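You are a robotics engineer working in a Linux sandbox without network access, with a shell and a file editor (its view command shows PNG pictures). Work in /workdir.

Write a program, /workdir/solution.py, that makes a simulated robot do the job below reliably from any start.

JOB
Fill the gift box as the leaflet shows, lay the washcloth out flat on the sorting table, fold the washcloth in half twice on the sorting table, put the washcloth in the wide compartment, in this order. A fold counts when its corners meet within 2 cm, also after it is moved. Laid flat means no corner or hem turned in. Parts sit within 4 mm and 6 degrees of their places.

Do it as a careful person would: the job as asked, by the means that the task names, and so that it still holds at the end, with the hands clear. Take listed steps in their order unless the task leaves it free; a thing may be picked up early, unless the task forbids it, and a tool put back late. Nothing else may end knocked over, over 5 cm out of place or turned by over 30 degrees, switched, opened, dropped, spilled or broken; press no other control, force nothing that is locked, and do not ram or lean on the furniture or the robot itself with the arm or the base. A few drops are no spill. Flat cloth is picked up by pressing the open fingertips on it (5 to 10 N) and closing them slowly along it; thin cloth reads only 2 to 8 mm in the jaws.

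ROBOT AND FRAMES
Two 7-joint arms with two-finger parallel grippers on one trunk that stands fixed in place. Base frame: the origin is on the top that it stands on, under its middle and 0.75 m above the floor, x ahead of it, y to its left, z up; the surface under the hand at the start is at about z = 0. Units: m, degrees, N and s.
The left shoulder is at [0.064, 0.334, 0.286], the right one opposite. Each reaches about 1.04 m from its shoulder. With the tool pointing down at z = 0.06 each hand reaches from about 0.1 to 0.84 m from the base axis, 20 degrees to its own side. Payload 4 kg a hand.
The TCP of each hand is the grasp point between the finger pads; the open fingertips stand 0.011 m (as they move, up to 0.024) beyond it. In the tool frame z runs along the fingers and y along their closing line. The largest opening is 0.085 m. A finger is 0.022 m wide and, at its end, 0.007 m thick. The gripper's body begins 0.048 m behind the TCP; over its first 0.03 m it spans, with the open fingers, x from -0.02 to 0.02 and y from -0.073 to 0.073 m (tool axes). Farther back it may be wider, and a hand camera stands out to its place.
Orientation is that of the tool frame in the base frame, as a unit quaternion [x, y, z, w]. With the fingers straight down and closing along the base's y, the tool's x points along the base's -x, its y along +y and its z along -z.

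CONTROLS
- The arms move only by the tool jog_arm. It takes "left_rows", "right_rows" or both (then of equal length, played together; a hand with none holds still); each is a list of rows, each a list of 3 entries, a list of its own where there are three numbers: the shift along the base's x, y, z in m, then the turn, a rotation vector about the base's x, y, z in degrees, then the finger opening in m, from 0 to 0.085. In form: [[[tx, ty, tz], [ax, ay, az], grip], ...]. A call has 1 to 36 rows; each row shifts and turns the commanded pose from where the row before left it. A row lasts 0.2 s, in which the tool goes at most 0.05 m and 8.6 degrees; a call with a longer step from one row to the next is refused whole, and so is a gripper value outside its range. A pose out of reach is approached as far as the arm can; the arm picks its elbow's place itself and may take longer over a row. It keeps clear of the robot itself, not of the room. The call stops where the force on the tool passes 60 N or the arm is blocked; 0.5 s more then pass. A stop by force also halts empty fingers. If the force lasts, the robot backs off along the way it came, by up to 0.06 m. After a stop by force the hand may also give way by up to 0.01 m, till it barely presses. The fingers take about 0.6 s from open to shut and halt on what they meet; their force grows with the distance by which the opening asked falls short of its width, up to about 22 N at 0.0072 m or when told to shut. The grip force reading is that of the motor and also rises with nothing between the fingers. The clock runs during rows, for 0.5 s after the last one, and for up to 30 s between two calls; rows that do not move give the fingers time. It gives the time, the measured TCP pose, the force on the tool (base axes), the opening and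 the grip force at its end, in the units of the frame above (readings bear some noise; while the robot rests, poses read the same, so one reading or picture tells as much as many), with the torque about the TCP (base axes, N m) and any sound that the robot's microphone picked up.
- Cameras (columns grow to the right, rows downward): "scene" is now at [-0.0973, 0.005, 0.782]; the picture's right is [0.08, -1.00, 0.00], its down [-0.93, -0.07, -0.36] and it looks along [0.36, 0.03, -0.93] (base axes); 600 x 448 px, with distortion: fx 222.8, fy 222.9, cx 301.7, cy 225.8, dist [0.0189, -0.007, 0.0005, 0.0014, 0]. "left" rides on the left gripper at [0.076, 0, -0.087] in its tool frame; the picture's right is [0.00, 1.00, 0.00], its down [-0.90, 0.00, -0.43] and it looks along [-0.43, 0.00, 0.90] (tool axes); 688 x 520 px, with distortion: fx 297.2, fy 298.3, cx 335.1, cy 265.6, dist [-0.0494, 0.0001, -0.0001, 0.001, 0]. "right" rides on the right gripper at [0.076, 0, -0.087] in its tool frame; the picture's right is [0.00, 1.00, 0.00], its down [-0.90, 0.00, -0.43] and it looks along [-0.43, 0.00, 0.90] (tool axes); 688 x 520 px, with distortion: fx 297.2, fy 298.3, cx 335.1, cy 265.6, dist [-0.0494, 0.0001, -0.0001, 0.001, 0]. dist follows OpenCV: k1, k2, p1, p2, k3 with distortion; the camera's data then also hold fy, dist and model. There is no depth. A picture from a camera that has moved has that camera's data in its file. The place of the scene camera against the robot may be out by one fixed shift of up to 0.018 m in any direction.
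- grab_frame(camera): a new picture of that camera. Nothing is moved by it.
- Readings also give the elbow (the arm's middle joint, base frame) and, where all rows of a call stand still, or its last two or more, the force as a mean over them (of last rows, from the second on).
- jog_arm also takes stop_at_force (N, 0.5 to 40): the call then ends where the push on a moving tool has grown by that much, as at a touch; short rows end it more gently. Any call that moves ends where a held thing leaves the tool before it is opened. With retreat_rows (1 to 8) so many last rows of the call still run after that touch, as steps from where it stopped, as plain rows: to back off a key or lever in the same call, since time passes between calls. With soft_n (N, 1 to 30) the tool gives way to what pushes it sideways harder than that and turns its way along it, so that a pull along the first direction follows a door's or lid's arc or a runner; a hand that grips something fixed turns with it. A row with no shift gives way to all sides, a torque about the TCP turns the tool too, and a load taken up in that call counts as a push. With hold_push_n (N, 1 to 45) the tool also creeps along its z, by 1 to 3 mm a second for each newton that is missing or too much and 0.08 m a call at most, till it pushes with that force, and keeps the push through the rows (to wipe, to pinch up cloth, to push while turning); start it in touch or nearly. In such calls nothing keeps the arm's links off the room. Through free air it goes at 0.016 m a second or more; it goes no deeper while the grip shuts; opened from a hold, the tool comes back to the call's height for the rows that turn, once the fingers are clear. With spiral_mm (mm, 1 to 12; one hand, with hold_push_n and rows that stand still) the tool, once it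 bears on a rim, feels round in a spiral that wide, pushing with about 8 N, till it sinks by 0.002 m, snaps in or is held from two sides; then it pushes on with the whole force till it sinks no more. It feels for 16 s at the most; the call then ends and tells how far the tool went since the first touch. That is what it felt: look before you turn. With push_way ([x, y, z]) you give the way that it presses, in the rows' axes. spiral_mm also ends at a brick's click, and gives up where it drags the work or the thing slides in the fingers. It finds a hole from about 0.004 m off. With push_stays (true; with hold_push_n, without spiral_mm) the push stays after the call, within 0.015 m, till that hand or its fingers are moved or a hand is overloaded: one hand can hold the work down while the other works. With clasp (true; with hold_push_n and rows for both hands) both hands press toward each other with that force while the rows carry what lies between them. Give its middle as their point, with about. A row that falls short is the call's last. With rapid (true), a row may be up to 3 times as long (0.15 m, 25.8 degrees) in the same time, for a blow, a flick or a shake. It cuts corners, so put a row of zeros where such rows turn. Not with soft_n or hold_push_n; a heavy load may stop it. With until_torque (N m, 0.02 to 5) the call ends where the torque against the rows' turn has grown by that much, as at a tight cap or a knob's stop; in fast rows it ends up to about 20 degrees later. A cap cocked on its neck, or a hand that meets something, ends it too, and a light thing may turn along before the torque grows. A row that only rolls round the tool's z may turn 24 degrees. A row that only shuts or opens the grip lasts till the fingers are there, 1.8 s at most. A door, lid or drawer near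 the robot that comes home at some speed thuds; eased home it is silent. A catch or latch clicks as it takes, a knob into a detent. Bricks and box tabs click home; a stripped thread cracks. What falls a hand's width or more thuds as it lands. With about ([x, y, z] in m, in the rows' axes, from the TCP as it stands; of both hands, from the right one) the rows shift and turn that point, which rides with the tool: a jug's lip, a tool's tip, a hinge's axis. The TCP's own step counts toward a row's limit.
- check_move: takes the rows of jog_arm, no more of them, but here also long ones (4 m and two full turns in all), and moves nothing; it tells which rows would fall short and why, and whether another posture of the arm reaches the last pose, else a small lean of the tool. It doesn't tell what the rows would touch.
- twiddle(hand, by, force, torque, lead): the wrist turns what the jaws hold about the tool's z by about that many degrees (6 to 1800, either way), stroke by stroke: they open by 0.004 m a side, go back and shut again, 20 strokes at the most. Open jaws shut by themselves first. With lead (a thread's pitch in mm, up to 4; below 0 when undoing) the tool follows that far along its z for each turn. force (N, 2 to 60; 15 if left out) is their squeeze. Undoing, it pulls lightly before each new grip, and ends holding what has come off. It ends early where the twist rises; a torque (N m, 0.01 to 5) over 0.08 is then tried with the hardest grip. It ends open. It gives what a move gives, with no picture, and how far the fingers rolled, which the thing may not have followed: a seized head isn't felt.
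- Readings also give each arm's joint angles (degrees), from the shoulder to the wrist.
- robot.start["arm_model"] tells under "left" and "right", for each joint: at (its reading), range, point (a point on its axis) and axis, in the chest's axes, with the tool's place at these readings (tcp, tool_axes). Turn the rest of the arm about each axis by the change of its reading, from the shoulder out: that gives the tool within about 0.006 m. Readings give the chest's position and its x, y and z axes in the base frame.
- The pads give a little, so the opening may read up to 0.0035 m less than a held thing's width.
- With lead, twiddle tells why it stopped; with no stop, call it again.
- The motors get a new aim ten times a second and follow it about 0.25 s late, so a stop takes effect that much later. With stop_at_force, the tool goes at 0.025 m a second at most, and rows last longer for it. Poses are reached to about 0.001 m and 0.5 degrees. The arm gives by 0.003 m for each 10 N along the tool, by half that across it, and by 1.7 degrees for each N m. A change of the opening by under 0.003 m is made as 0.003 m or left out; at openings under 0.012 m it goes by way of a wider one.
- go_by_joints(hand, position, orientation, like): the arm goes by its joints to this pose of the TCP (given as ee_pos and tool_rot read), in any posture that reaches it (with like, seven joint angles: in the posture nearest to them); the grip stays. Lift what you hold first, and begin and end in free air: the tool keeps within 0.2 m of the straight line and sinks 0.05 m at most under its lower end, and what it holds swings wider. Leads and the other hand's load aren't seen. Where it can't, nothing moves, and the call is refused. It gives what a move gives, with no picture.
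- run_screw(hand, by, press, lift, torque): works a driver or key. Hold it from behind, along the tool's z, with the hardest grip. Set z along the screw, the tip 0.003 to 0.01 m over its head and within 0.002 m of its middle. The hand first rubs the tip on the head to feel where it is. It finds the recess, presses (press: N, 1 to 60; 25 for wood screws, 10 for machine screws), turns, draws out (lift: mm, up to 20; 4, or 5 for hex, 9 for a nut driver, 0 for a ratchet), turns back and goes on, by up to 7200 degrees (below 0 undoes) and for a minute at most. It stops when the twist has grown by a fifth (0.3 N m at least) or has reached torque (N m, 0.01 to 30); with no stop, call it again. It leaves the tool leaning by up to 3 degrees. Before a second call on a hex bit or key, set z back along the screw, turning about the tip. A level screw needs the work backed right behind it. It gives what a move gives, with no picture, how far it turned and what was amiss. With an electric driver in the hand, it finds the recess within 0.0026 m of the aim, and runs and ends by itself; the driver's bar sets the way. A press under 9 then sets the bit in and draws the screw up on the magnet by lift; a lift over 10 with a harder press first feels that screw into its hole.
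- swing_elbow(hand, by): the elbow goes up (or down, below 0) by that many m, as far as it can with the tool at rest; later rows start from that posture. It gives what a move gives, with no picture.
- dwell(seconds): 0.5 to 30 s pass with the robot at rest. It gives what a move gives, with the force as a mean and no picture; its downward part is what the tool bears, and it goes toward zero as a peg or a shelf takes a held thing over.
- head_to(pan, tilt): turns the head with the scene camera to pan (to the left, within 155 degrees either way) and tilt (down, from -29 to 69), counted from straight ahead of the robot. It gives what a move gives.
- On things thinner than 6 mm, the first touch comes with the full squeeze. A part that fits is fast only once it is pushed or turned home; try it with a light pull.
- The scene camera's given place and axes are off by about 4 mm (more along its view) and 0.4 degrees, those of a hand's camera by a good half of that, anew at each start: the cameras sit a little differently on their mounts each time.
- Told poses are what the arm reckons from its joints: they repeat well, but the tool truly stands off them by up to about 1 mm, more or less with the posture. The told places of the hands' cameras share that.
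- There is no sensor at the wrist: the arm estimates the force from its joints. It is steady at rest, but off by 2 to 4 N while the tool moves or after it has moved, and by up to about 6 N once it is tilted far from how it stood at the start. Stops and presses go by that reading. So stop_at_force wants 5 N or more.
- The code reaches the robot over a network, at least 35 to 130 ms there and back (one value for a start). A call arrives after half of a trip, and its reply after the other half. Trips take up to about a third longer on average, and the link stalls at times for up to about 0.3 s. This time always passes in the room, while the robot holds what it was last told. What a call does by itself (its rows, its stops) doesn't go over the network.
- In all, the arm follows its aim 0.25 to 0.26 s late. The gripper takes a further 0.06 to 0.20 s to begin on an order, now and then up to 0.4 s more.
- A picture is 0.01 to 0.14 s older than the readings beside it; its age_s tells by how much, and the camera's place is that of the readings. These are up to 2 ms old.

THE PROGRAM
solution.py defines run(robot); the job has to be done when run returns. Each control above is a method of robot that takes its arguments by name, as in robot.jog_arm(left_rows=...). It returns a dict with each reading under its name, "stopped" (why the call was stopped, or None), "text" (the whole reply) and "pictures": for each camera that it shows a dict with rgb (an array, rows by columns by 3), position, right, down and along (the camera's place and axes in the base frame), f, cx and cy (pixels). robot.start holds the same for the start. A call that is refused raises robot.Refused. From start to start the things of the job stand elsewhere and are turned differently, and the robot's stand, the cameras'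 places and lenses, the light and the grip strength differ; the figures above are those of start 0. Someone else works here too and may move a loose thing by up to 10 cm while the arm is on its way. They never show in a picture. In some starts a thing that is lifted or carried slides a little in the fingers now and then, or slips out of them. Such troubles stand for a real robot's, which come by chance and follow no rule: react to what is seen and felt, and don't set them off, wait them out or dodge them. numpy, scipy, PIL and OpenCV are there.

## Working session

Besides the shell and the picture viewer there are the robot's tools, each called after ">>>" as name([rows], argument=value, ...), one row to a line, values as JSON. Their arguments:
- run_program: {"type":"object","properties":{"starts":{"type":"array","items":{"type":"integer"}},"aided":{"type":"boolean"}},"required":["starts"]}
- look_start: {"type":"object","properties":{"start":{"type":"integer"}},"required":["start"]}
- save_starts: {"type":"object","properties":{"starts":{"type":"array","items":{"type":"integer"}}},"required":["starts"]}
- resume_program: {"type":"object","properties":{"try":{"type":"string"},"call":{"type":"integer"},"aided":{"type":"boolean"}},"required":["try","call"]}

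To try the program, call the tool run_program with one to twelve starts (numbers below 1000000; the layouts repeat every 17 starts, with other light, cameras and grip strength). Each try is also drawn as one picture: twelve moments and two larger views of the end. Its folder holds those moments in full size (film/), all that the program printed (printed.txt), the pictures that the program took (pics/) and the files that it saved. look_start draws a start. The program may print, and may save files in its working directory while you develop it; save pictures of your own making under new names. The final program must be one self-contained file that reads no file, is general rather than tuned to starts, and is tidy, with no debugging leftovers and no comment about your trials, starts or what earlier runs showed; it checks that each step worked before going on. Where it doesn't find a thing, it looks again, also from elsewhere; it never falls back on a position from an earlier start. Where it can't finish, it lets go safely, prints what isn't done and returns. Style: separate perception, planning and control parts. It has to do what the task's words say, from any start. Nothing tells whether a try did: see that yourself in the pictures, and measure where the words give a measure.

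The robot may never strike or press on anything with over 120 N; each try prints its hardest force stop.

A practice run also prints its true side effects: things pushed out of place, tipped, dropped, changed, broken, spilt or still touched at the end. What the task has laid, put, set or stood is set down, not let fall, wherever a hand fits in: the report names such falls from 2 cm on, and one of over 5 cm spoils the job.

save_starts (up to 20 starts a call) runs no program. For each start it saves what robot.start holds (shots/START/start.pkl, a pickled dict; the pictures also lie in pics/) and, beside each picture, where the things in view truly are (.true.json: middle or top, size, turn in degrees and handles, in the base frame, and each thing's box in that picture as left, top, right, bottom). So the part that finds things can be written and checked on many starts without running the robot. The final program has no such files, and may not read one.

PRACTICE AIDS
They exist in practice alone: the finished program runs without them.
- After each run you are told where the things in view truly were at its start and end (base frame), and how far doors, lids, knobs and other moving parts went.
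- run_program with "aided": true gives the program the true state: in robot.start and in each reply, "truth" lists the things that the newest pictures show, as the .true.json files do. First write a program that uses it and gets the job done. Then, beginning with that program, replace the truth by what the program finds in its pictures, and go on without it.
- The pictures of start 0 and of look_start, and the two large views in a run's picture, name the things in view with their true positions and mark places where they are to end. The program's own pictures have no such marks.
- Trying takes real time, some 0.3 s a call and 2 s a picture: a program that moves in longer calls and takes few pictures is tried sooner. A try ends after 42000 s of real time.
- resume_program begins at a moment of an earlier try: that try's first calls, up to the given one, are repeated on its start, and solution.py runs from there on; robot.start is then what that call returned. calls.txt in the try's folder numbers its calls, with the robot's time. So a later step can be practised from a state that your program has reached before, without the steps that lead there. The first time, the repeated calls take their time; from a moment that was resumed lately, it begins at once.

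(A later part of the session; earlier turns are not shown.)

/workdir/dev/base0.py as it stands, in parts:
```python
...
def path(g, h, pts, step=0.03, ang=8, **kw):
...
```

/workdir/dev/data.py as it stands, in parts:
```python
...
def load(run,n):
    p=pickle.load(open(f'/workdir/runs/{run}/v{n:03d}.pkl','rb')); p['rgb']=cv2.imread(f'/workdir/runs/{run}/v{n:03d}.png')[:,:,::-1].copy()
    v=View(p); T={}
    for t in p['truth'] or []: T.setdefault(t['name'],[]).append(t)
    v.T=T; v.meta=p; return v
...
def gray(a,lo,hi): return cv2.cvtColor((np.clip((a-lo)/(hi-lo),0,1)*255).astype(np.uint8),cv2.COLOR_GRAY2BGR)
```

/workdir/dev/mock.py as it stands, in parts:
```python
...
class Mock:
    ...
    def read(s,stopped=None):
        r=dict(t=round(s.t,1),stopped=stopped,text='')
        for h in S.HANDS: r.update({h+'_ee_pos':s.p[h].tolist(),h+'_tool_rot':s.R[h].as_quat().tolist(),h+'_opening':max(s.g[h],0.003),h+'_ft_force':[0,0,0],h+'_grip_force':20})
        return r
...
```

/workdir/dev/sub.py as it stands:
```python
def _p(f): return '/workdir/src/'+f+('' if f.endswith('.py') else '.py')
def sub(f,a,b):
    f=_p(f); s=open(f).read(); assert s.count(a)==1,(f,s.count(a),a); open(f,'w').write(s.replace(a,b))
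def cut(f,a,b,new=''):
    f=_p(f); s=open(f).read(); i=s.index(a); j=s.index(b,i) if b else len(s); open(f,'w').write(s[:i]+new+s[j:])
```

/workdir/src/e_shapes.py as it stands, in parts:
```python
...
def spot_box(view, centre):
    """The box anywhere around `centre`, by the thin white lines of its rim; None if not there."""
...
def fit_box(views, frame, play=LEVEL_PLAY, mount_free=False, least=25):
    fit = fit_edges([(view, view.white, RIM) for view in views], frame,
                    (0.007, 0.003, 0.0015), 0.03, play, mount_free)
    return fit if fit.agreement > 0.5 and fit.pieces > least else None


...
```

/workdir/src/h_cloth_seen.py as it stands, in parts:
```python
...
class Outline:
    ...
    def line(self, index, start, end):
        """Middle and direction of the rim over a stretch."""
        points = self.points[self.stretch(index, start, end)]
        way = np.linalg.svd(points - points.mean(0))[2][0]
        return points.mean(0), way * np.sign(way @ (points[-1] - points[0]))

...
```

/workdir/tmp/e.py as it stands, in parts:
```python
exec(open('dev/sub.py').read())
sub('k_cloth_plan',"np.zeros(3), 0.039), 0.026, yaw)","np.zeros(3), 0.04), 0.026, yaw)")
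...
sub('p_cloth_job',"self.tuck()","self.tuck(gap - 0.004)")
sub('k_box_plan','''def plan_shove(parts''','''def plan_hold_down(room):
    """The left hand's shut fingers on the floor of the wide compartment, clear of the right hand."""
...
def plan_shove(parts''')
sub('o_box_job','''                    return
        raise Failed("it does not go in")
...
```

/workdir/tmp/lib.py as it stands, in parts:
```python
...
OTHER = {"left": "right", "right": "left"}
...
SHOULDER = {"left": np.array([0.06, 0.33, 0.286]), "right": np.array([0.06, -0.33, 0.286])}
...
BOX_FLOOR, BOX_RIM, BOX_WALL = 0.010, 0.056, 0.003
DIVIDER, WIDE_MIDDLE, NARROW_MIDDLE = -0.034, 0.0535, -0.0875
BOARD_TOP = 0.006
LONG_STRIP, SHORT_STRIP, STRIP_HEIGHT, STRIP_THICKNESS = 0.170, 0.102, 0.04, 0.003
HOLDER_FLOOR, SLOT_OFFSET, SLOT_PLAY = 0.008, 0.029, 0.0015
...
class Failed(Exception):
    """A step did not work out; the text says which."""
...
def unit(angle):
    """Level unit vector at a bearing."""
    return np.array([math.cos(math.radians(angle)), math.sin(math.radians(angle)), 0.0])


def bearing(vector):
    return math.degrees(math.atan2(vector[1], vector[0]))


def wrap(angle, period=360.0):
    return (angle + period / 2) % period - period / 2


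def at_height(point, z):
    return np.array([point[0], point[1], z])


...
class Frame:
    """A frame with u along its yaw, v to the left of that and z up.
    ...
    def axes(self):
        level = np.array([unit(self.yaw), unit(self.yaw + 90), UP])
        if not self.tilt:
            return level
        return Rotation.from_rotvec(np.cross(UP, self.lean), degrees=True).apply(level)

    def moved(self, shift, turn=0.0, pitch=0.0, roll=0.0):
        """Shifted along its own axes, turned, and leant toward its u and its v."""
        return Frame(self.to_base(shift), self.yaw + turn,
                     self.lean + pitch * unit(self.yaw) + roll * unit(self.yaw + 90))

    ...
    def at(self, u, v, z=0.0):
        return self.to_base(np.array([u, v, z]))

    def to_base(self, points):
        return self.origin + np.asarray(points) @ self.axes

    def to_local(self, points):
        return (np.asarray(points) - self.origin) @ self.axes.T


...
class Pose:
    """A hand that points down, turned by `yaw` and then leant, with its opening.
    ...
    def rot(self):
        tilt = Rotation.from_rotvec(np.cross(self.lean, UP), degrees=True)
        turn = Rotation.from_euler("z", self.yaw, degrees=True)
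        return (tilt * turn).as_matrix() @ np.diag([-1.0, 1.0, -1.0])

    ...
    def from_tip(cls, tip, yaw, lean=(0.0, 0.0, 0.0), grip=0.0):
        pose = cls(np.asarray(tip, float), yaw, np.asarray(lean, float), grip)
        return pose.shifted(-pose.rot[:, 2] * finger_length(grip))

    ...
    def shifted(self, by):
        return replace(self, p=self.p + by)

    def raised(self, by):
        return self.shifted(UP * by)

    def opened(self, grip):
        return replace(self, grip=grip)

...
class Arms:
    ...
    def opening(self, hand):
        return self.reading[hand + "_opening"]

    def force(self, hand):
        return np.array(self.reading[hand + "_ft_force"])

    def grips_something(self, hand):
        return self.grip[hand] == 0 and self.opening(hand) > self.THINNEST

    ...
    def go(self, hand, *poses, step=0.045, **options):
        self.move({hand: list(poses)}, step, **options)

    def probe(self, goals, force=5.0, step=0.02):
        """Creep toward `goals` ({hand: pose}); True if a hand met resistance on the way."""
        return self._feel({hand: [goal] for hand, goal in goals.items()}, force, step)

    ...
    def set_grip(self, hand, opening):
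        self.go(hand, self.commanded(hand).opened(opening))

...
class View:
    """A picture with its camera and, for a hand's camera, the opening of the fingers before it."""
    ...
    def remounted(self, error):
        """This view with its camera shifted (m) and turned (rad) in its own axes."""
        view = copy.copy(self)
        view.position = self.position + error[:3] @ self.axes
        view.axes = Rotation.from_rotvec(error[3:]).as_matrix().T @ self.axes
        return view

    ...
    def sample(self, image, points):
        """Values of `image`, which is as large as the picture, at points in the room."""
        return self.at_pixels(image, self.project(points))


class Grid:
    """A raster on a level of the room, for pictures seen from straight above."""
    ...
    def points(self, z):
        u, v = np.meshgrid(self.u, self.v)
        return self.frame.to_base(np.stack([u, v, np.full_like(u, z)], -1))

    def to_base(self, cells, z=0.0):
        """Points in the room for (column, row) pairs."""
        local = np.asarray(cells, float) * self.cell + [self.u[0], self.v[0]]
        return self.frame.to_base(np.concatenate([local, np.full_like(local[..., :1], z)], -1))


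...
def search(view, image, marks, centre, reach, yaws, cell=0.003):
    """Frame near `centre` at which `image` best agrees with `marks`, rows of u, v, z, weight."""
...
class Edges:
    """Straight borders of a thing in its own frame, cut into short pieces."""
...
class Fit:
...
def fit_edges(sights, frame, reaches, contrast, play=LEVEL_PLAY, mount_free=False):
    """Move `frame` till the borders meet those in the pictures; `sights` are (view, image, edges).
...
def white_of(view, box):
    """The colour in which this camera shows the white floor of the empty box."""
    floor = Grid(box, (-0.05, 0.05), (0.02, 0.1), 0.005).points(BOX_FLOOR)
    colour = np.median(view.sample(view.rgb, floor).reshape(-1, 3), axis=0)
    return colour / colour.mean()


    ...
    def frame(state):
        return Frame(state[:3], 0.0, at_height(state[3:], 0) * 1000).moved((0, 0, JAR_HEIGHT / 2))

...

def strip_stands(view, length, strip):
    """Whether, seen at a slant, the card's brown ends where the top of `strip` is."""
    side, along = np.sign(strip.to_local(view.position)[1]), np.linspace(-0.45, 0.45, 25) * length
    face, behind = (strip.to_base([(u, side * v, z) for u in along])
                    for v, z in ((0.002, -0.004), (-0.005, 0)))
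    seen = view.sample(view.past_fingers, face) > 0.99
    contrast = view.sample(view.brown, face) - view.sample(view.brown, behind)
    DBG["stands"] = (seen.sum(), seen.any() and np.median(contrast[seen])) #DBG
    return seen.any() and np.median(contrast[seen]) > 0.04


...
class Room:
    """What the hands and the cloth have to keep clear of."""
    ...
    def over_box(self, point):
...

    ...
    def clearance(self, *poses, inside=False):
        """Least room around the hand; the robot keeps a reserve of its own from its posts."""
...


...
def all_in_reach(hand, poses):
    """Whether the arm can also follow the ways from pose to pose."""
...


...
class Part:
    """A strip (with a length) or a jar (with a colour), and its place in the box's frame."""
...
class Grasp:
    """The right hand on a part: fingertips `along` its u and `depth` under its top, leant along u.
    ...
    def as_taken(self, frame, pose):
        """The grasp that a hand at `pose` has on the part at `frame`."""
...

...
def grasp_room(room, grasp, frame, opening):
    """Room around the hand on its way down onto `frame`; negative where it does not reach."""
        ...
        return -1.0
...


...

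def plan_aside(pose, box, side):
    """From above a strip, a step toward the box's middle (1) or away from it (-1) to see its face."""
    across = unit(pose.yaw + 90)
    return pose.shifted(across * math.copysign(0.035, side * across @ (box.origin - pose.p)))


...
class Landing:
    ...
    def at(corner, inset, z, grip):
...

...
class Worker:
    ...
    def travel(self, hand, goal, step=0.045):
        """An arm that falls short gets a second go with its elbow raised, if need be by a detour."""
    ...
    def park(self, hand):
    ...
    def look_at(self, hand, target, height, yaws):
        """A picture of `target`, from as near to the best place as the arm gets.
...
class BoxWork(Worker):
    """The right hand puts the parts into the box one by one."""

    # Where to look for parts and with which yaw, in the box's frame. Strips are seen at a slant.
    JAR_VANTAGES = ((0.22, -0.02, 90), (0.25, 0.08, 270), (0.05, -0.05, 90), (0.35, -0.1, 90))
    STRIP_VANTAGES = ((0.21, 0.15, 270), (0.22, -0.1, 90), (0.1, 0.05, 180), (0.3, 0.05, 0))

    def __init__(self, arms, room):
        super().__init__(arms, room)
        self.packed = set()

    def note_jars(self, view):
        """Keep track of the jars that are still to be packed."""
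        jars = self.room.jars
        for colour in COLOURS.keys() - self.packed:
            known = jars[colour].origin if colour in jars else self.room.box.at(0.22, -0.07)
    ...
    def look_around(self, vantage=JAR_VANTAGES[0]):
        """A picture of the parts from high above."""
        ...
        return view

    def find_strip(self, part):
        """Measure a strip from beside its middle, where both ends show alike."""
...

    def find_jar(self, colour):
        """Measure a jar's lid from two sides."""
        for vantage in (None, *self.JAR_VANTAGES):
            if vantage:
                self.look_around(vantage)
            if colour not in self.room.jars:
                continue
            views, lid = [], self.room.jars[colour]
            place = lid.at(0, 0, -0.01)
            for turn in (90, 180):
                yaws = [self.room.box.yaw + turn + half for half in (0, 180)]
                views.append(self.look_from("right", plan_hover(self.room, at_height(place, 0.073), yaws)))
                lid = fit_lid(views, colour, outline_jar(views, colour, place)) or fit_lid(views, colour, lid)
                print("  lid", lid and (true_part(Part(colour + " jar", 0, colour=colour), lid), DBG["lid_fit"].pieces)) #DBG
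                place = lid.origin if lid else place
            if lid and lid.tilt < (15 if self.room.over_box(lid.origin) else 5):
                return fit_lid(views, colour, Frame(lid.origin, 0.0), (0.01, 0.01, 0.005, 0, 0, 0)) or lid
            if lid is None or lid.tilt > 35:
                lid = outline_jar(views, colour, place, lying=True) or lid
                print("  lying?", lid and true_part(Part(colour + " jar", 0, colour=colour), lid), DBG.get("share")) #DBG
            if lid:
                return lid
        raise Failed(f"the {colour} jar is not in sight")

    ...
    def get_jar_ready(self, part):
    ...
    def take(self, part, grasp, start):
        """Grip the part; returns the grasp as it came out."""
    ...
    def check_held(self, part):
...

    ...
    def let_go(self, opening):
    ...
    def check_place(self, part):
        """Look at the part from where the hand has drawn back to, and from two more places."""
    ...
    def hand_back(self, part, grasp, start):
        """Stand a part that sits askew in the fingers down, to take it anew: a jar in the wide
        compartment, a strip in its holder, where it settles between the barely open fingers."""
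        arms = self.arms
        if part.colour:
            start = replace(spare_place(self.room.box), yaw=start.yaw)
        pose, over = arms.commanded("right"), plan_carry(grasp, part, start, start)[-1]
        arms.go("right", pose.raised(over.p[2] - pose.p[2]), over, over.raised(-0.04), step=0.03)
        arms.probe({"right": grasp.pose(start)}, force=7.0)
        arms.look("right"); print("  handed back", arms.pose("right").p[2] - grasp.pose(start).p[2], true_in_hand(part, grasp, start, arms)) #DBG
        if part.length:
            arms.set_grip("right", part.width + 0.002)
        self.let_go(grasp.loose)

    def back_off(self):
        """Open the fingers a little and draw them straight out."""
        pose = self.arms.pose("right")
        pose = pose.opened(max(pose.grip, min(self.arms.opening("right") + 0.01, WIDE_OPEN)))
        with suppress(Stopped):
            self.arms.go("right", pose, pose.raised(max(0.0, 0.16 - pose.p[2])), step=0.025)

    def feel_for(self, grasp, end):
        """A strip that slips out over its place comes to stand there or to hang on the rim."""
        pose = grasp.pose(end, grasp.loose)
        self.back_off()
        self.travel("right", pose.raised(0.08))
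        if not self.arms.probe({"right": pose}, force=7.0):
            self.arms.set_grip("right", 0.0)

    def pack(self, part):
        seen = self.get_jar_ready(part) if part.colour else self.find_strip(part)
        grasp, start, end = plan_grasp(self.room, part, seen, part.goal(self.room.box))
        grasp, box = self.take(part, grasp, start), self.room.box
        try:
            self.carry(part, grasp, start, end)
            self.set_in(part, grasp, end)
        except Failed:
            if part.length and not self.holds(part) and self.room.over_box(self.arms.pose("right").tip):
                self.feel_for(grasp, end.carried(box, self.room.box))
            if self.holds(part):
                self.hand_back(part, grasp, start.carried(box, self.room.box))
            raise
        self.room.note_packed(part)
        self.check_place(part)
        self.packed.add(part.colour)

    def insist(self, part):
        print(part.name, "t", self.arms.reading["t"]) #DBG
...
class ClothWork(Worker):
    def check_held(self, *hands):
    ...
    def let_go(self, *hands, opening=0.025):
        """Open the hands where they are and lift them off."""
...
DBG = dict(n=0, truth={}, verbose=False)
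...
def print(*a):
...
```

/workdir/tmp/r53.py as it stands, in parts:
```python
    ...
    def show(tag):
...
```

```bash
cd /workdir && sed -n 95,112p src/e_shapes.py; grep -n THINNEST src/c_control.py | head -2; cat > tmp/fs.py <<'E'
exec(open('/workdir/dev/data.py').read())
import json
def pic(f):
    p=json.load(open(f[:-4]+'.json')); p['rgb']=cv2.imread(f)[:,:,::-1].copy(); return p
def case(d):
    fs=sorted(glob.glob('runs/%s/pics/*right.png'%d),key=lambda f:int(os.path.basename(f).split('_')[0]))
    c='tmp/cal_%s.pkl'%d
    if not os.path.exists(c):
        W=[View(pic(f)) for f in fs[1:5]]
        fit=fit_box(W,spot_box(W[0],(0.38,-0.5)).frame,mount_free=True); cast=white_of(W[1].remounted(fit.mount),fit.frame)
        pickle.dump((fit.frame.origin,fit.frame.yaw,fit.mount,cast),open(c,'wb'))
    o,y,m,cast=pickle.load(open(c,'rb'))
    class D(dict):
        def __missing__(s,n): s[n]=View(pic('runs/%s/pics/%03d_right.png'%(d,n)),cast).remounted(m); return s[n]
    V=D(); V.all=[int(os.path.basename(f).split('_')[0]) for f in fs]
    return V,Frame(o,y)
E
cat > tmp/t.py <<'E'
exec(open('tmp/fs.py').read())
rows=[]
for d,k in (('166_start272',44),('166_start273',51),('148_start225',40)):
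    V,box=case(d); ns=[n for n in V.all if n>=k][:12]
    builtins.print(d,[(n,(box.to_local(V[n].position)*1e3).round().tolist()) for n in ns])
    hi=[n for n in ns if V[n].position[2]>0.3][:4]
    g=Grid(box,(-0.12,0.36),(-0.17,0.2),0.0014); P=g.points(0.015)
    rows.append(np.hstack([cv2.convertScaleAbs(V[n].sample(V[n].rgb,P)[::-1,:,::-1],alpha=1.4) for n in hi]))
    rows.append(np.hstack([gray(V[n].sample(V[n].brown*V[n].past_fingers,P)[::-1],0.05,0.33) for n in hi]))
cv2.imwrite('tmp/a.png',np.vstack(rows))
E
python3 tmp/t.py
```

```text
            for (view, _, edges), (seen, _, pixels, normal) in zip(sights, found)])

    for reach in reaches:
        placed, mount = unpack(state)
        found = [edges.sight(view.remounted(mount), image, placed, reach, contrast)
                 for view, image, edges in sights]
        slack = 0.5 + 100 * reach
        state = least_squares(lambda state: np.r_[misses(state, found) / slack, firmness * state],
                              state, loss="cauchy").x
    agreeing = int((abs(misses(state, found)) < 1.2).sum())
    DBG["misses"] = misses(state, found); DBG["found"] = found #DBG
    return Fit(*unpack(state), agreeing / max(1, sum(row[1].sum() for row in found)), agreeing)


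def box_walls():
    """Middle lines of the walls' tops, short of the corners, with their normals."""
    u, v = BOX_HALF - BOX_WALL / 2
    return ([((x, 0.006 - v, BOX_RIM), (x, v - 0.006, BOX_RIM), unit(0)) for x in (-u, u)]
15:    THINNEST = 0.0013
45:        return self.grip[hand] == 0 and self.opening(hand) > self.THINNEST
166_start272 [(44, [211.0, 201.0, 366.0]), (46, [205.0, 191.0, 195.0]), (49, [204.0, 59.0, 194.0]), (51, [218.0, -151.0, 366.0]), (54, [213.0, 36.0, 195.0]), (57, [217.0, 174.0, 195.0]), (59, [152.0, 48.0, 367.0]), (62, [247.0, 50.0, 366.0]), (64, [245.0, 92.0, 195.0]), (67, [243.0, -42.0, 194.0]), (71, [210.0, 202.0, 366.0]), (73, [217.0, 192.0, 193.0])]
166_start273 [(51, [212.0, 203.0, 360.0]), (53, [236.0, 116.0, 183.0]), (56, [231.0, -42.0, 188.0]), (58, [221.0, -151.0, 359.0]), (61, [185.0, -43.0, 189.0]), (64, [197.0, 94.0, 188.0]), (66, [154.0, 51.0, 359.0]), (69, [-1.0, 68.0, 188.0]), (71, [-0.0, 200.0, 189.0]), (74, [249.0, 50.0, 361.0]), (76, [240.0, 114.0, 183.0]), (79, [246.0, -40.0, 188.0])]
Traceback (most recent call last):
  File "/workdir/tmp/t.py", line 4, in <module>
    V,box=case(d); ns=[n for n in V.all if n>=k][:12]
          ~~~~^^^
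  File "<string>", line 10, in case
IndexError: list index out of range
```

View /workdir/tmp/a.png

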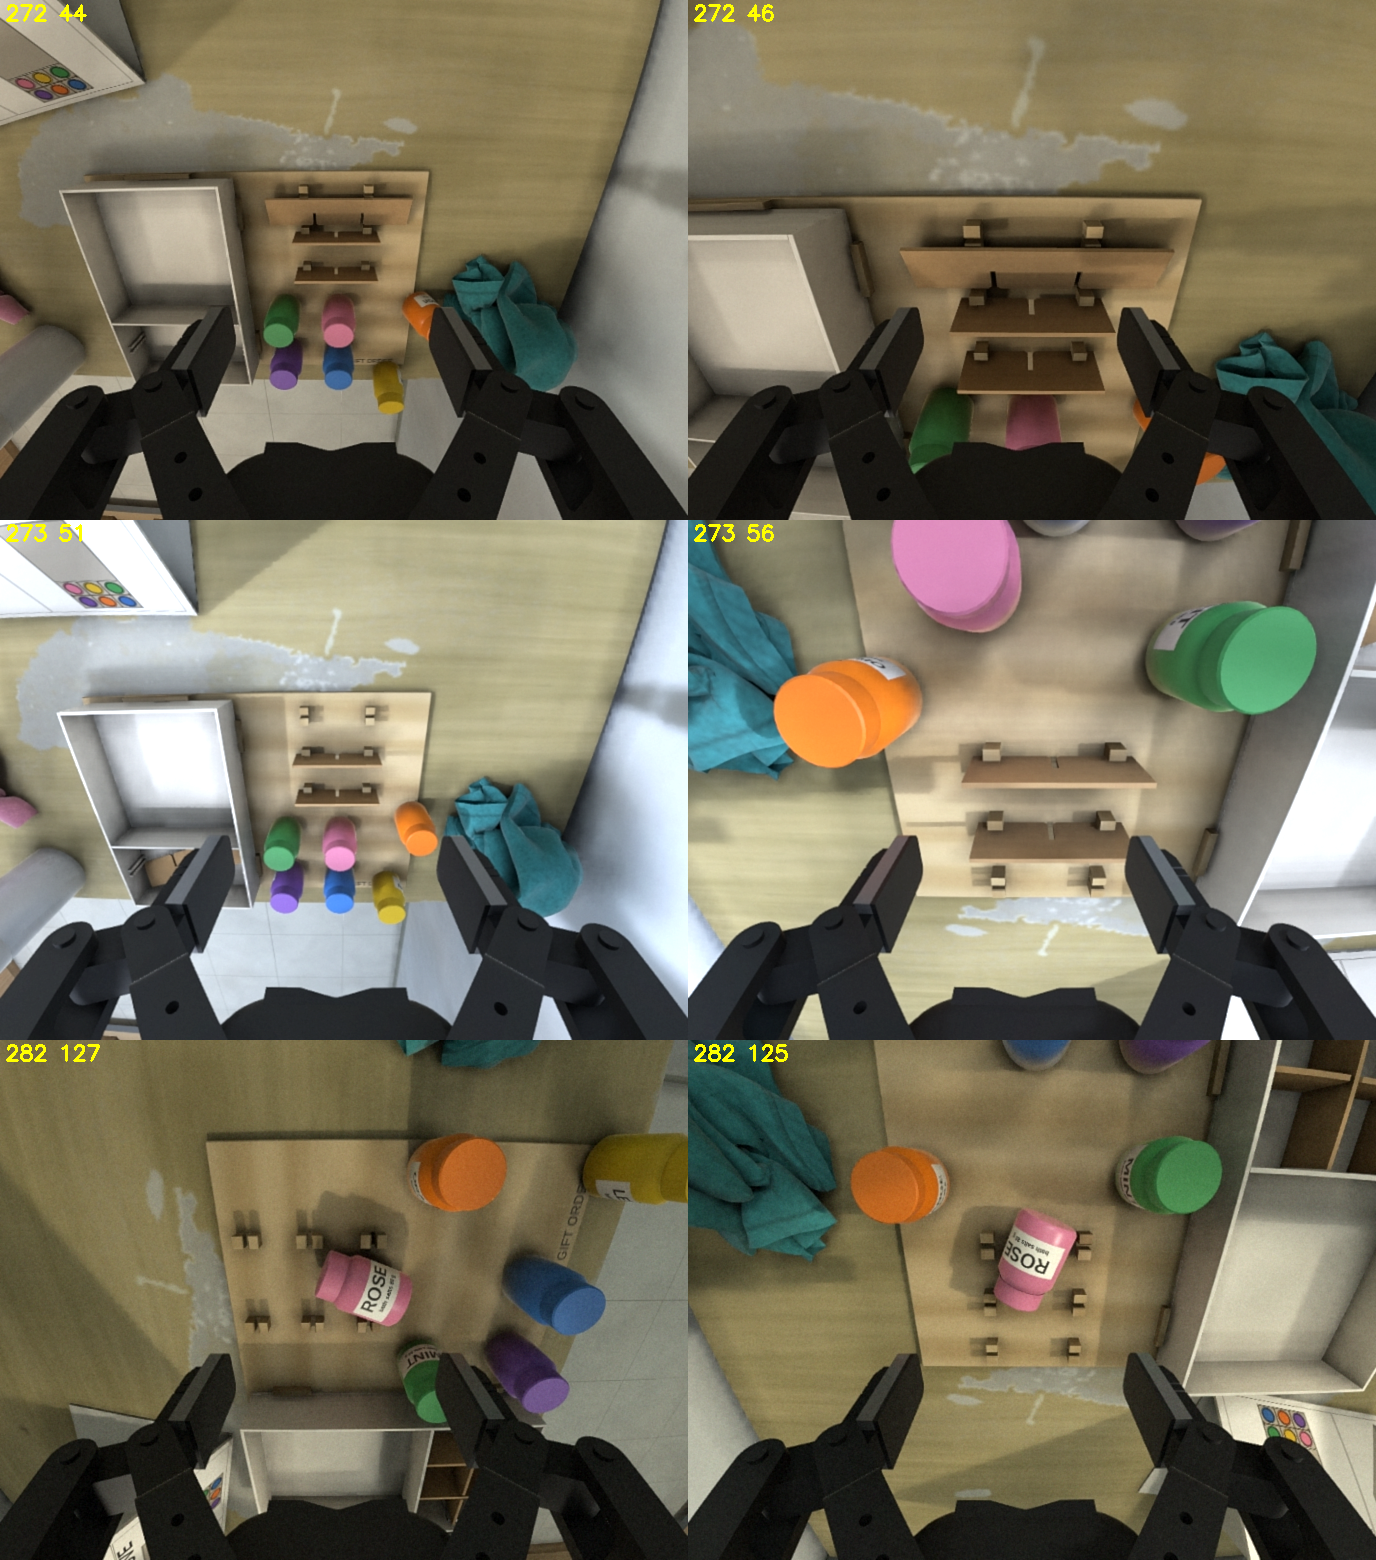

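```bash
cd /workdir && sed -i "s/,('148_start225',40)//" tmp/t.py && python3 tmp/t.py >/dev/null; ls runs/148_start225; for d in 166_start272 166_start273 148_start225; do sed -n 28,58p runs/$d/calls.txt | awk '{printf "%s:%s:%s ",$1,$2,substr($4,1,4)}'; echo; echo; done;  sed -n 108,124p runs/166_start282/calls.txt | awk '{printf "%s:%s:%s ",$1,$2,substr($4,1,4)}'; cat src/y_debug.py | head -60; cat tmp/r41.py
```

```text
calls.txt
film.png
printed.txt
solution.py
28:58.3:jog_ 29:59.7:jog_ 30:60.1:jog_ 31:61.5:jog_ 32:64.6:jog_ 33:68.4:jog_ 34:68.5:grab 35:70.5:jog_ 36:70.6:grab 37:76.0:jog_ 38:76.1:grab 39:79.0:jog_ 40:79.1:grab 41:82.3:jog_ 42:82.3:grab 43:88.5:jog_ 44:88.6:grab 45:91.7:jog_ 46:91.8:grab 47:97.6:jog_ 48:97.7:grab 49:102.0:jog_ 50:102.1:grab 51:107.9:jog_ 52:108.0:grab 53:109.6:jog_ 54:114.8:jog_ 55:114.8:grab 56:116.9:jog_ 57:117.0:grab 58:122.3:jog_ 

28:58.9:jog_ 29:60.5:jog_ 30:63.2:jog_ 31:63.3:grab 32:64.7:jog_ 33:66.3:jog_ 34:68.0:jog_ 35:71.9:jog_ 36:74.3:jog_ 37:76.8:jog_ 38:80.8:jog_ 39:80.8:grab 40:83.8:jog_ 41:83.9:grab 42:89.7:jog_ 43:89.8:grab 44:92.3:jog_ 45:92.3:grab 46:95.3:jog_ 47:95.4:grab 48:101.1:jog_ 49:101.2:grab 50:105.1:jog_ 51:105.2:grab 52:108.8:jog_ 53:108.9:grab 54:114.3:jog_ 55:114.4:grab 56:118.3:jog_ 57:118.4:grab 58:122.4:jog_ 

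28:58.7:grab 29:62.0:jog_ 30:62.8:jog_ 31:64.6:jog_ 32:65.8:jog_ 33:67.3:jog_ 34:70.1:jog_ 35:71.1:jog_ 36:74.1:jog_ 37:74.2:grab 38:76.8:jog_ 39:76.8:grab 40:82.3:jog_ 41:82.4:grab 42:84.5:jog_ 43:84.6:grab 44:87.2:jog_ 45:87.4:grab 46:93.3:jog_ 47:93.4:grab 48:96.8:jog_ 49:96.9:grab 50:103.0:jog_ 51:103.1:grab 52:111.4:jog_ 53:111.5:grab 54:116.9:jog_ 55:117.1:grab 56:118.7:jog_ 57:120.0:jog_ 58:120.2:grab 

108:182.4:grab 109:185.5:jog_ 110:185.5:grab 111:186.9:jog_ 112:189.9:jog_ 113:190.0:grab 114:191.3:jog_ 115:191.4:grab 116:194.5:jog_ 117:194.5:grab 118:195.9:jog_ 119:198.9:jog_ 120:199.0:grab 121:201.1:jog_ 122:201.1:grab 123:204.2:jog_ 124:204.3:grab import pickle, os
DBG = dict(n=0, truth={}, verbose=False)
S2 = math.sqrt(.5)
import builtins
def print(*a):
    if os.path.exists('/workdir/src') and os.getcwd() == '/workdir': return builtins.print(*a)
    with open('log.txt', 'a') as f: builtins.print('[%d]' % DBG['n'], *a, file=f)
def ab(p): return np.round([S2 * (p[0] - p[1]), S2 * (p[0] + p[1]), p[2]], 3).tolist()
def P(a, b, z=0.0): return np.array([S2 * (a + b), S2 * (b - a), z])
def note_truth(reading):
    seen = {}
    for t in reading.get('truth') or []: seen.setdefault(t['name'], []).append(t)
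    DBG['truth'].update(seen)
def log_picture(arms, camera, reply):
    DBG['n'] += 1; note_truth(reply); DBG['pic'] = reply['pictures'][camera]
    p = dict(reply['pictures'][camera]); rgb = p.pop('rgb')
    cv2.imwrite('v%03d.png' % DBG['n'], rgb[:, :, ::-1])
    pickle.dump(dict(p, truth=reply.get('truth'), camera=camera, mount=arms.mount[camera], cast=arms.cast[camera], t=arms.reading['t']), open('v%03d.pkl' % DBG['n'], 'wb'))
def log_jog(arms, steps, trouble):
    if DBG['verbose'] or (trouble and 'force on' not in trouble and 'grown' not in trouble):
        for h in steps:
            q = arms.pose(h)
            print('   jog', h, 't', arms.reading['t'], ab(q.p), 'goal', ab(steps[h][-1].p), 'yaw %.0f/%.0f' % (q.yaw, steps[h][-1].yaw), 'F', arms.force(h), 'op', arms.opening(h), (trouble or '')[:110])
        if trouble and 'short' in trouble: print('    ', [l[:250] for l in arms.reading['text'].split('\n') if 'reach' in l])
def true_corners():
    t = DBG['truth'].get('washcloth')
    return np.array(t[0]['own_corners']) if t else None
def true_gap(p):
    C = true_corners()
    if C is None: return ''
    d = np.linalg.norm((C - p)[:, :2], axis=1); return 'c%d:%.0fmm' % (d.argmin(), d.min() * 1000)
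def true_cloth():
    t = DBG['truth'].get('washcloth')
    return ('open %.2f top %.3f' % (t[0]['lies_open'], t[0]['top_z']), [ab(c) for c in t[0]['own_corners']]) if t else ''
def fold_report():
    t = DBG['truth']['washcloth'][0]; C = np.array([ab(c) for c in t['own_corners']])
    D = np.linalg.norm(C[:, None] - C[None], axis=2); H = np.linalg.norm((C[:, None] - C[None])[..., :2], axis=2); near = D < 0.1
    return 'gap3d %.3f xy %.3f top %.3f' % (D[near].max(), H[near].max(), t['top_z']), C.tolist()
def gaps():
    r, C = fold_report(); C = np.array(C); C = C[np.argsort(C[:, 2])]
    if np.ptp(C[:, 0]) > 0.15 and (C[:, 0] < C[:, 0].mean()).sum() == 2:
        W, E = C[C[:, 0] < C[:, 0].mean()], C[C[:, 0] > C[:, 0].mean()]
        return r + ' W %s E %s' % tuple((np.r_[X[1, :2] - X[0, :2], X[1, 2]] * 1000).round().astype(int).tolist() for X in (W, E))
    C = np.array(fold_report()[1]); k = DBG.get('order') or [0, 1, 2, 3]
    return r + ' ' + str(((C[k] - [*C[k[0], :2], 0]) * 1000).round().astype(int).tolist())
def note_order(cloth):
    L = cloth.to_local(true_corners()); DBG['order'] = [int(np.argmax(L[:, :2] @ d)) for d in ((-1, -1), (-1, 1), (1, 1), (1, -1))]
def log_outline(arms, hand, outline):
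    v = View(DBG['pic']); im = cv2.convertScaleAbs(v.rgb[:, :, ::-1].copy(), alpha=1.3)
    if outline is not None:
        for c in outline.corners:
            q = tuple(v.project(c.point).astype(int).tolist()); cv2.circle(im, q, 6, (0, 255, 255), 1); cv2.putText(im, '%.0f' % c.angle, (q[0] + 6, q[1]), 0, 0.45, (0, 255, 255), 1)
    if true_corners() is not None:
        for c in true_corners(): cv2.circle(im, tuple(v.project(c).astype(int).tolist()), 2, (0, 255, 0), -1)
    cv2.imwrite('o%03d.jpg' % DBG['n'], im)
def true_leaflet(room):
    L = DBG['truth']['gift leaflet'][0]; room.leaflet = Frame(at_height(L['centre'], 0) - unit(L['yaw'] + 90) * 0.0965, L['yaw'])
def true_room(robot):
    room = Room(); note_truth(robot.start); T = DBG['truth']
    if 'gift box' not in T: T['gift box'] = [dict(centre=[0.327, -0.419, 0], yaw=-45)]
def run(robot):
    arms, room = Arms(robot), Room()
    survey, box = Survey(arms, room), BoxWork(arms, room)
    try:
        box.fill(plan_parts(survey.explore(box.look_around)))
        print("BOX DONE", arms.reading["t"])
    except Exception as trouble:
        import traceback; print(traceback.format_exc()[-900:])
```

View /workdir/tmp/a.png

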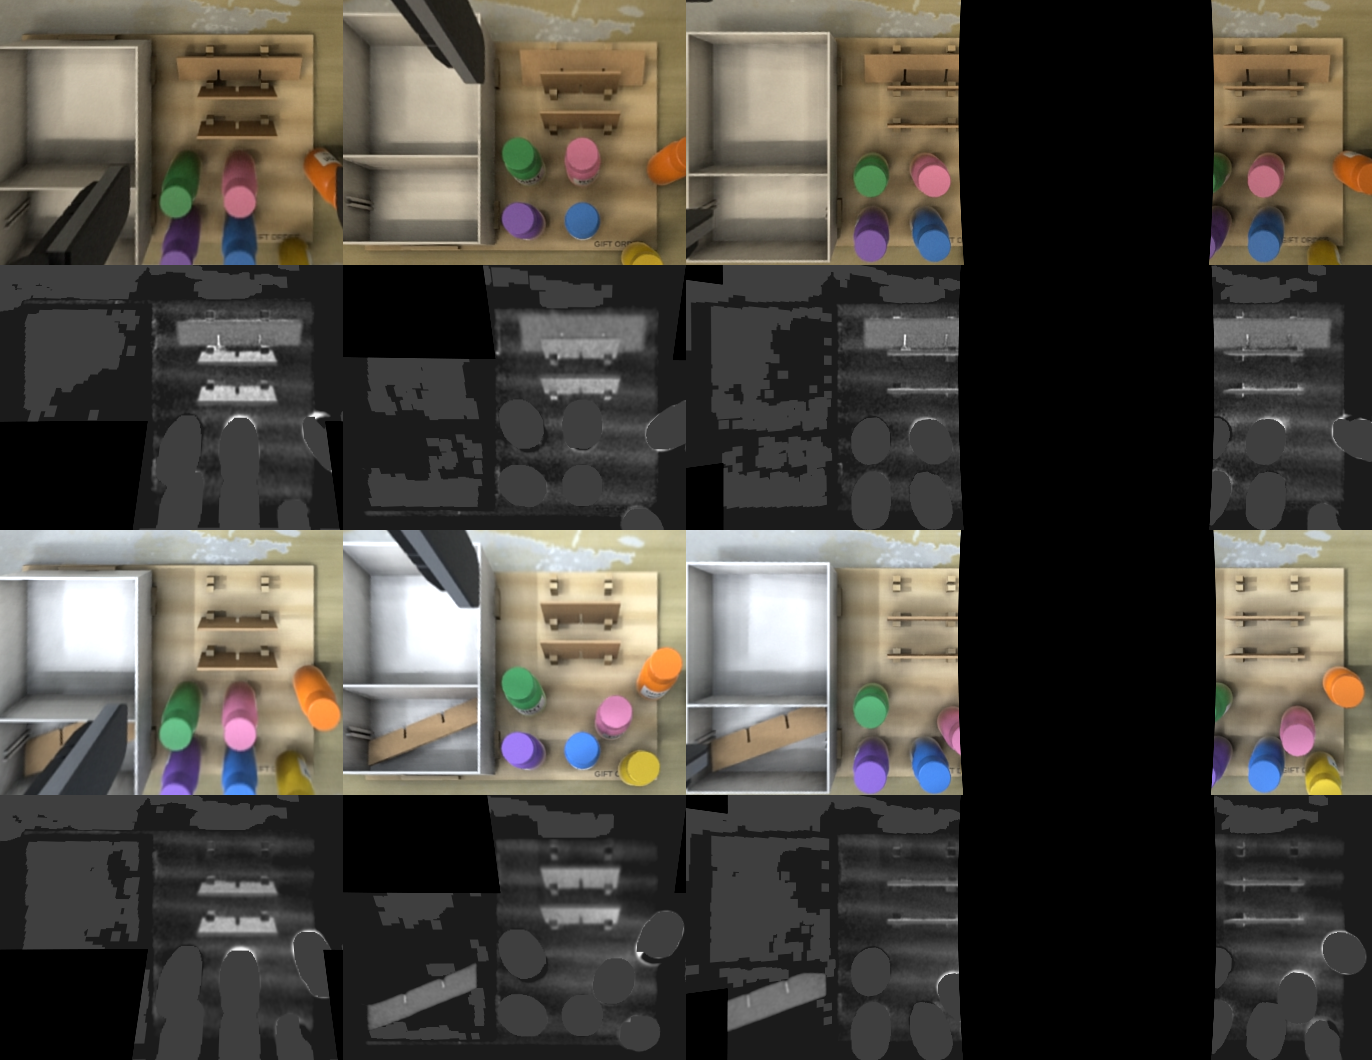

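```bash
cd /workdir && cp -r src tmp/src_G && python3 - <<'E'
exec(open('dev/sub.py').read())
sub('f_parts','''def strip_stands(view, length, strip):''','''def spot_fallen_strip(view, length, centre, reach):
    """The likeliest place near `centre` for a strip that lies on its face."""
    u, z = length / 2, 0.016
    marks = np.array([(x, v, z, 1 if abs(v) < 0.02 else -1) for x in np.linspace(0.005 - u, u - 0.005, 16)
                      for v in (-0.026, -0.01, 0, 0.01, 0.026)]
                     + [(side * (u + 0.008), v, z, -3) for side in (-1, 1) for v in (-0.01, 0, 0.01)])
    card = (np.clip(view.brown, 0.12, 0.18) - 0.12) * view.past_fingers
    return search(view, card, marks, centre, reach, range(-90, 90, 3), 0.002).moved((0, 0, z))


def fit_fallen_strip(views, length, rough):
    """The frame on the upper face of a strip that lies near `rough`, its v toward its top; or None.

    The long strip has its slots in the top half, a short one in the bottom half.
    """
    u, v = length / 2, STRIP_HEIGHT / 2
    edges = Edges([border for side in (-1, 1) for border in (
        ((0.003 - u, side * v, 0), (u - 0.003, side * v, 0), -side * unit(90)),
        ((side * u, 0.003 - v, 0), (side * u, v - 0.003, 0), -side * unit(0)))], piece=0.008)
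    middle, sights = rough.to_base(np.outer(np.linspace(-0.8, 0.8, 30), (u, 0, 0))), []
    for view in views:
        unlike = view.log_rgb - np.median(view.sample(view.log_rgb, middle), axis=0)
        unlike = 3 * abs(unlike[..., 0] - unlike[..., 1]) + abs(unlike[..., 1])
        sights.append((view, -np.sqrt(unlike + 0.15), edges))
    guesses = [rough.moved((0, 0, z), roll=roll)
               for roll, z in ((0, -0.006), (0, 0.006), (-22, 0), (22, 0), (-45, 0.008), (45, 0.008))]
    fit = max((fit_edges(sights, guess, (0.007, 0.004, 0.002, 0.001), 0.03, (0.02, 0.02, 0.02, 5, 10, 20))
               for guess in guesses), key=lambda fit: fit.pieces)
    DBG["strip_fit"] = fit #DBG

    def slotted(side):
        slots = (-SLOT_OFFSET, SLOT_OFFSET) if length == LONG_STRIP else (0,)
        rows = [Grid(fit.frame.moved((slot, side * v / 2, 0)), (-0.006, 0.006), (-0.007, 0.007), 0.0005)
                for slot in slots]
        return sum(np.ptp(view.sample(image, row.points(0.0)).mean(0))
                   for row in rows for view, image, _ in sights)

    DBG["slots"] = slotted(1), slotted(-1) #DBG
    if fit.pieces < 0.6 * len(views) * len(edges.points) or fit.frame.tilt > 70:
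        return None
    return fit.frame.moved((0, 0, 0), 180 * ((slotted(1) > slotted(-1)) != (length == LONG_STRIP)))


def strip_stands(view, length, strip):''')
sub('k_box_plan','''def plan_aside(pose, box, side):''','''def plan_edge_grasp(room, part, lying):
    """A grasp across both edges of a fallen strip, and the frame that it would have if it were
    rolled upright about its middle line. Beside the holders only the long one's ends lie free."""
    floor = BOX_FLOOR if room.over_box(lying.origin) else BOARD_TOP
    alongs = (-0.068, -0.015, 0.0, -0.035) if part.length == LONG_STRIP else (-0.015, -0.035, 0.0)
    middle = Frame(lying.at(0, 0, -STRIP_THICKNESS / 2), lying.yaw,
                   unit(lying.yaw) * (unit(lying.yaw) @ lying.lean))
    for lean, along, turn in itertools.product(sorted(range(-24, 25, 4), key=abs), alongs, (0, 180)):
        upright = middle.moved((0, 0, STRIP_HEIGHT / 2), turn)
        grasp = Grasp(along, upright.at(along, 0)[2] - floor, lean, STRIP_HEIGHT,
                      0.012 + STRIP_HEIGHT * lying.axes[2, 2])
        if grasp_room(room, grasp, upright.moved((0, 0, 0.012)), grasp.wide) > 0.002:
            return grasp, upright
    raise Failed("it has fallen over where the hand does not get at it")


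def strip_roll(lying, upright, opening):
    """How far the strip's top is turned toward the v of `upright` between fingers at `opening`,
    which may have steepened it."""
    _, across, up = upright.axes @ lying.axes[1]
    across = math.copysign(min(abs(across), (opening + 0.001) / STRIP_HEIGHT), across)
    return math.degrees(math.atan2(across, math.copysign(math.sqrt(1 - across ** 2), up)))


def plan_handover(room, part, grasps, roll):
    """Where the left hand takes the strip by its end and rolls it upright between the right
    hand's `grasps`: the strip's frame, and the left hand's poses before and after the roll."""
    point = room.box.at(0, WIDE_MIDDLE, 0.165)
    for pitch, aside in itertools.product((45, 38, 52, 30), (0, 20, -20, 40)):
        way = bearing(SHOULDER["left"] - point) + aside
        strip = Frame(point, way, -pitch * unit(way))
        rolled = Pose.from_tip(strip.at(part.length / 2 - 0.018, 0, -STRIP_HEIGHT / 2), way,
                               (pitch - 90) * unit(way))
        lefts = [replace(rolled, yaw=way - roll * share) for share in (1, 0.5, 0)]
        rights = [grasp.pose(strip.moved((0, 0, back)), 0.06) for grasp in grasps for back in (0, 0.04)]
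        if (all_in_reach("left", lefts) and all_in_reach("right", rights)
                and room.clearance(*lefts, *rights) > 0.015):
            return strip, lefts[0], rolled
    raise Failed("the hands do not meet over the box")


def plan_aside(pose, box, side):''')
sub('o_box_job','''    STRIP_VANTAGES = ((0.21, 0.15, 270), (0.22, -0.1, 90), (0.1, 0.05, 180), (0.3, 0.05, 0))
''','''    STRIP_VANTAGES = ((0.21, 0.15, 270), (0.22, -0.1, 90), (0.1, 0.05, 180), (0.3, 0.05, 0))
    FALLEN_VANTAGES = ((0.15, 0.03, 270), (0.0, -0.04, 90), (0.2, 0.1, 90))
''')
sub('o_box_job','''        self.packed = set()
''','''        self.packed = set()
        self.vacant = None  # The holder of a strip that is on its way.
''')
sub('o_box_job','''    def find_jar(self, colour):''','''    def find_fallen_strip(self, part):
        """Measure a strip that lies on its face from both sides; None if there is none."""
        for vantage in self.FALLEN_VANTAGES:
            rough = spot_fallen_strip(self.look_around(vantage), part.length, self.room.box.at(0.12, 0.03), 0.22)
            views = [self.look_at("right", rough.at(0, side * 0.012), 0.18,
                                  [rough.yaw - side * 90, rough.yaw + side * 90]) for side in (1, -1)]
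            rough = spot_fallen_strip(views[0], part.length, rough.origin, 0.02)
            lying = fit_fallen_strip(views, part.length, rough)
            f = DBG["strip_fit"]; print("  fallen", bool(lying), f.frame, f.pieces, DBG["slots"], [(t["centre"], t["yaw"], t["tilt"]) for t in DBG["truth"].get(part.name, [])]) #DBG
            if lying:
                return lying
        return None

    def pick_up_fallen(self, part, lying):
        """Take a fallen strip by its edges; returns the grasp and the strip's roll in it."""
        arms = self.arms
        grasp, upright = plan_edge_grasp(self.room, part, lying)
        pose = grasp.pose(upright, grasp.wide)
        self.travel("right", pose.raised(0.07))
        arms.go("right", pose.raised(0.045))
        arms.probe({"right": pose.raised(-0.012)}, force=7.0)
        print("  edge grasp", grasp, arms.pose("right").p - pose.p, arms.force("right")) #DBG
        if arms.pose("right").p[2] - pose.p[2] > 0.008:
            raise Failed("something is in the fingers' way")
        arms.set_grip("right", 0.0)
        print("  gripped", arms.opening("right"), arms.force("right"), arms.pose("right").tip) #DBG
        grasp = grasp.as_taken(upright, arms.pose("right"))
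        arms.go("right", *(arms.pose("right").raised(z) for z in (0.01, 0.12)), step=0.02)
        if not arms.grips_something("right"):
            raise Failed("it is not in the fingers")
        return grasp, strip_roll(lying, upright, arms.opening("right"))

    def take_over(self, hand, pose, opening):
        """One hand comes onto the strip at `pose`, then the other lets go and draws back."""
        arms, other = self.arms, OTHER[hand]
        arms.go(hand, pose.opened(opening).shifted(-0.035 * pose.rot[:, 2]), pose.opened(opening), step=0.02)
        with suppress(Stopped):
            arms.set_grip(hand, 0.0)
        print("  over", hand, arms.opening(hand), arms.opening(other), arms.force(hand), arms.force(other), arms.pose(hand).p - pose.p) #DBG
        if not arms.grips_something(hand):
            raise Failed("it is not in the fingers")
        loose = arms.pose(other).opened(arms.opening(other) + 0.02)
        arms.go(other, loose, loose.shifted(-0.035 * loose.rot[:, 2]), step=0.02)

    def set_upright(self, part, lying):
        """Both hands turn a fallen strip upright; the right one stands it in its holder again."""
        arms = self.arms
        grasp = Grasp(0.0 if part.length == LONG_STRIP else -0.015, 0.018, 0.0, part.width)
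        by_edges, roll = self.pick_up_fallen(part, lying)
        strip, taking, rolled = plan_handover(self.room, part, (by_edges, grasp), roll)
        print("  handover", by_edges, roll, strip, taking) #DBG
        try:
            arms.go("right", by_edges.pose(strip), step=0.03)
            self.travel("left", taking.opened(0.04).shifted(-0.09 * taking.rot[:, 2]))
            self.take_over("left", taking, 0.04)
            arms.go("left", rolled)
            self.take_over("right", grasp.pose(strip), 0.03)
        finally:
            self.park("left")
        arms.go("right", grasp.pose(Frame(strip.origin, strip.yaw)))
        self.check_held(part)
        holder = replace(self.vacant, yaw=strip.yaw + wrap(self.vacant.yaw - strip.yaw, 180))
        self.hand_back(part, grasp, holder)

    def get_strip_ready(self, part):
        lying = self.vacant and self.find_fallen_strip(part)
        if lying:
            self.set_upright(part, lying)
        return self.find_strip(part)

    def find_jar(self, colour):''')
sub('o_box_job','''        seen = self.get_jar_ready(part) if part.colour else self.find_strip(part)
''','''        seen = self.get_jar_ready(part) if part.colour else self.get_strip_ready(part)
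''')
sub('o_box_job','''        grasp, box = self.take(part, grasp, start), self.room.box
''','''        grasp, box = self.take(part, grasp, start), self.room.box
        self.vacant = start if part.length else None
''')
sub('o_box_job','''        self.check_place(part)
        self.packed.add(part.colour)
''','''        self.check_place(part)
        self.packed.add(part.colour)
        self.vacant = None
''')
sub('o_box_job','''        if part.length:
            arms.set_grip("right", part.width + 0.002)
        self.let_go(grasp.loose)
''','''        if part.length:
            self.feel_into_holder(grasp, start)
            arms.set_grip("right", part.width + 0.002)
        self.let_go(grasp.loose)

    def feel_into_holder(self, grasp, holder):
        """Where the strip has come down on the holder's pegs, try a little to either side."""
        arms = self.arms
        for across in (0.0015, -0.0015, 0.003, -0.003, 0.0):
            seat = grasp.pose(holder.moved((0, across, 0)))
            above = arms.pose("right").p[2] - seat.p[2]
            print("  holder %.4f" % above) #DBG
            if above < 0.007:
                self.vacant = None
                return
            arms.go("right", arms.pose("right").raised(0.016), seat.raised(above + 0.016))
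            arms.probe({"right": seat}, force=7.0)
''')
E
cat > tmp/t.py <<'E'
exec(open('tmp/fs.py').read())
import time
np.set_printoptions(precision=3)
ims=[]
for d,hi,close,true,leaf in (('166_start272',59,(46,49),[0.553,-0.498,0.016],([0.389,-0.051],-35)),('166_start272',44,(57,64),[0.553,-0.498,0.016],([0.446,-0.11],-56)),('166_start273',58,(58,66),[0.269,-0.478,0.024],([0.466,-0.08],-48))):
    V,box=case(d); t=time.time()
    r=spot_fallen_strip(V[hi],LONG_STRIP,box.at(0.12,0.03),0.22); vs=[V[n] for n in close]
    r2=spot_fallen_strip(vs[0],LONG_STRIP,r.origin,0.02); L=fit_fallen_strip(vs,LONG_STRIP,r2); f=DBG['strip_fit']
    builtins.print(d,r.origin,r.yaw,'->',bool(L),L or f.frame,f.pieces,DBG['slots'],'true',true,'%.1fs'%(time.time()-t))
    L=L or f.frame
    for v in vs: ims.append(show(v,L.to_base([(u,w,0) for u in np.linspace(-.085,.085,9) for w in (-.02,.02)]+[(0,.015,0)]),1.3))
    room=Room(); room.box=box; room.leaflet=Frame(at_height(leaf[0],0)-unit(leaf[1]+90)*0.0965,leaf[1]); part=Part('long strip',0,LONG_STRIP)
    try:
        g,up=plan_edge_grasp(room,part,L); roll=strip_roll(L,up,0.04); builtins.print(g,g.pose(up).yaw,roll); builtins.print(plan_handover(room,part,(g,Grasp(0,.018,0,.003)),roll))
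    except Failed as e: builtins.print(e)
cv2.imwrite('tmp/a.png',np.vstack([np.hstack(ims[k:k+2]) for k in range(0,len(ims),2)]))
E
python3 tmp/t.py
```

```text
166_start272 [ 0.553 -0.493  0.016] -42.0 -> True Frame(origin=array([ 0.552, -0.499,  0.018]), yaw=np.float64(134.8364392766752), lean=array([-18.106, -17.808,   0.   ])) 78 (np.float32(0.17671642), np.float32(3.2793865)) true [0.553, -0.498, 0.016] 0.8s
Grasp(along=-0.068, depth=np.float64(0.03109761948681119), lean=0, width=0.04, wide=np.float64(0.04813469182875217)) 134.8364392766752 115.39534027919835
(Frame(origin=array([ 0.365, -0.382,  0.165]), yaw=113.17424325017929, lean=array([ 17.709, -41.369,  -0.   ])), Pose(p=array([ 0.334, -0.31 ,  0.215]), yaw=-2.221097029019063, lean=array([ 17.709, -41.369,  -0.   ]), grip=0.0), Pose(p=array([ 0.334, -0.31 ,  0.215]), yaw=113.17424325017929, lean=array([ 17.709, -41.369,  -0.   ]), grip=0.0))
166_start272 [ 0.555 -0.491  0.016] -45.0 -> True Frame(origin=array([ 0.553, -0.499,  0.015]), yaw=np.float64(134.8810139387121), lean=array([-14.787, -14.857,   0.   ])) 77 (np.float32(0.15515402), np.float32(3.299801)) true [0.553, -0.498, 0.016] 0.8s
Grasp(along=-0.068, depth=np.float64(0.027846544180328107), lean=0, width=0.04, wide=np.float64(0.04935288236318772)) 134.8810139387121 110.96112386635666
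(Frame(origin=array([ 0.365, -0.382,  0.165]), yaw=113.17424325017929, lean=array([ 17.709, -41.369,  -0.   ])), Pose(p=array([ 0.334, -0.31 ,  0.215]), yaw=2.2131193838226295, lean=array([ 17.709, -41.369,  -0.   ]), grip=0.0), Pose(p=array([ 0.334, -0.31 ,  0.215]), yaw=113.17424325017929, lean=array([ 17.709, -41.369,  -0.   ]), grip=0.0))
166_start273 [ 0.267 -0.474  0.016] -21.0 -> True Frame(origin=array([ 0.267, -0.478,  0.025]), yaw=np.float64(-25.00197076086132), lean=array([ 6.04 , 20.498,  0.   ])) 78 (np.float32(2.2132483), np.float32(0.09455386)) true [0.269, -0.478, 0.024] 0.7s
Grasp(along=-0.015, depth=np.float64(0.034415928730649525), lean=0, width=0.04, wide=np.float64(0.04925002046338202)) 154.99802923913865 -111.12724811910822
(Frame(origin=array([ 0.365, -0.382,  0.165]), yaw=113.19718064963291, lean=array([ 17.725, -41.362,  -0.   ])), Pose(p=array([ 0.334, -0.31 ,  0.215]), yaw=224.32442876874114, lean=array([ 17.725, -41.362,  -0.   ]), grip=0.0), Pose(p=array([ 0.334, -0.31 ,  0.215]), yaw=113.19718064963291, lean=array([ 17.725, -41.362,  -0.   ]), grip=0.0))
```

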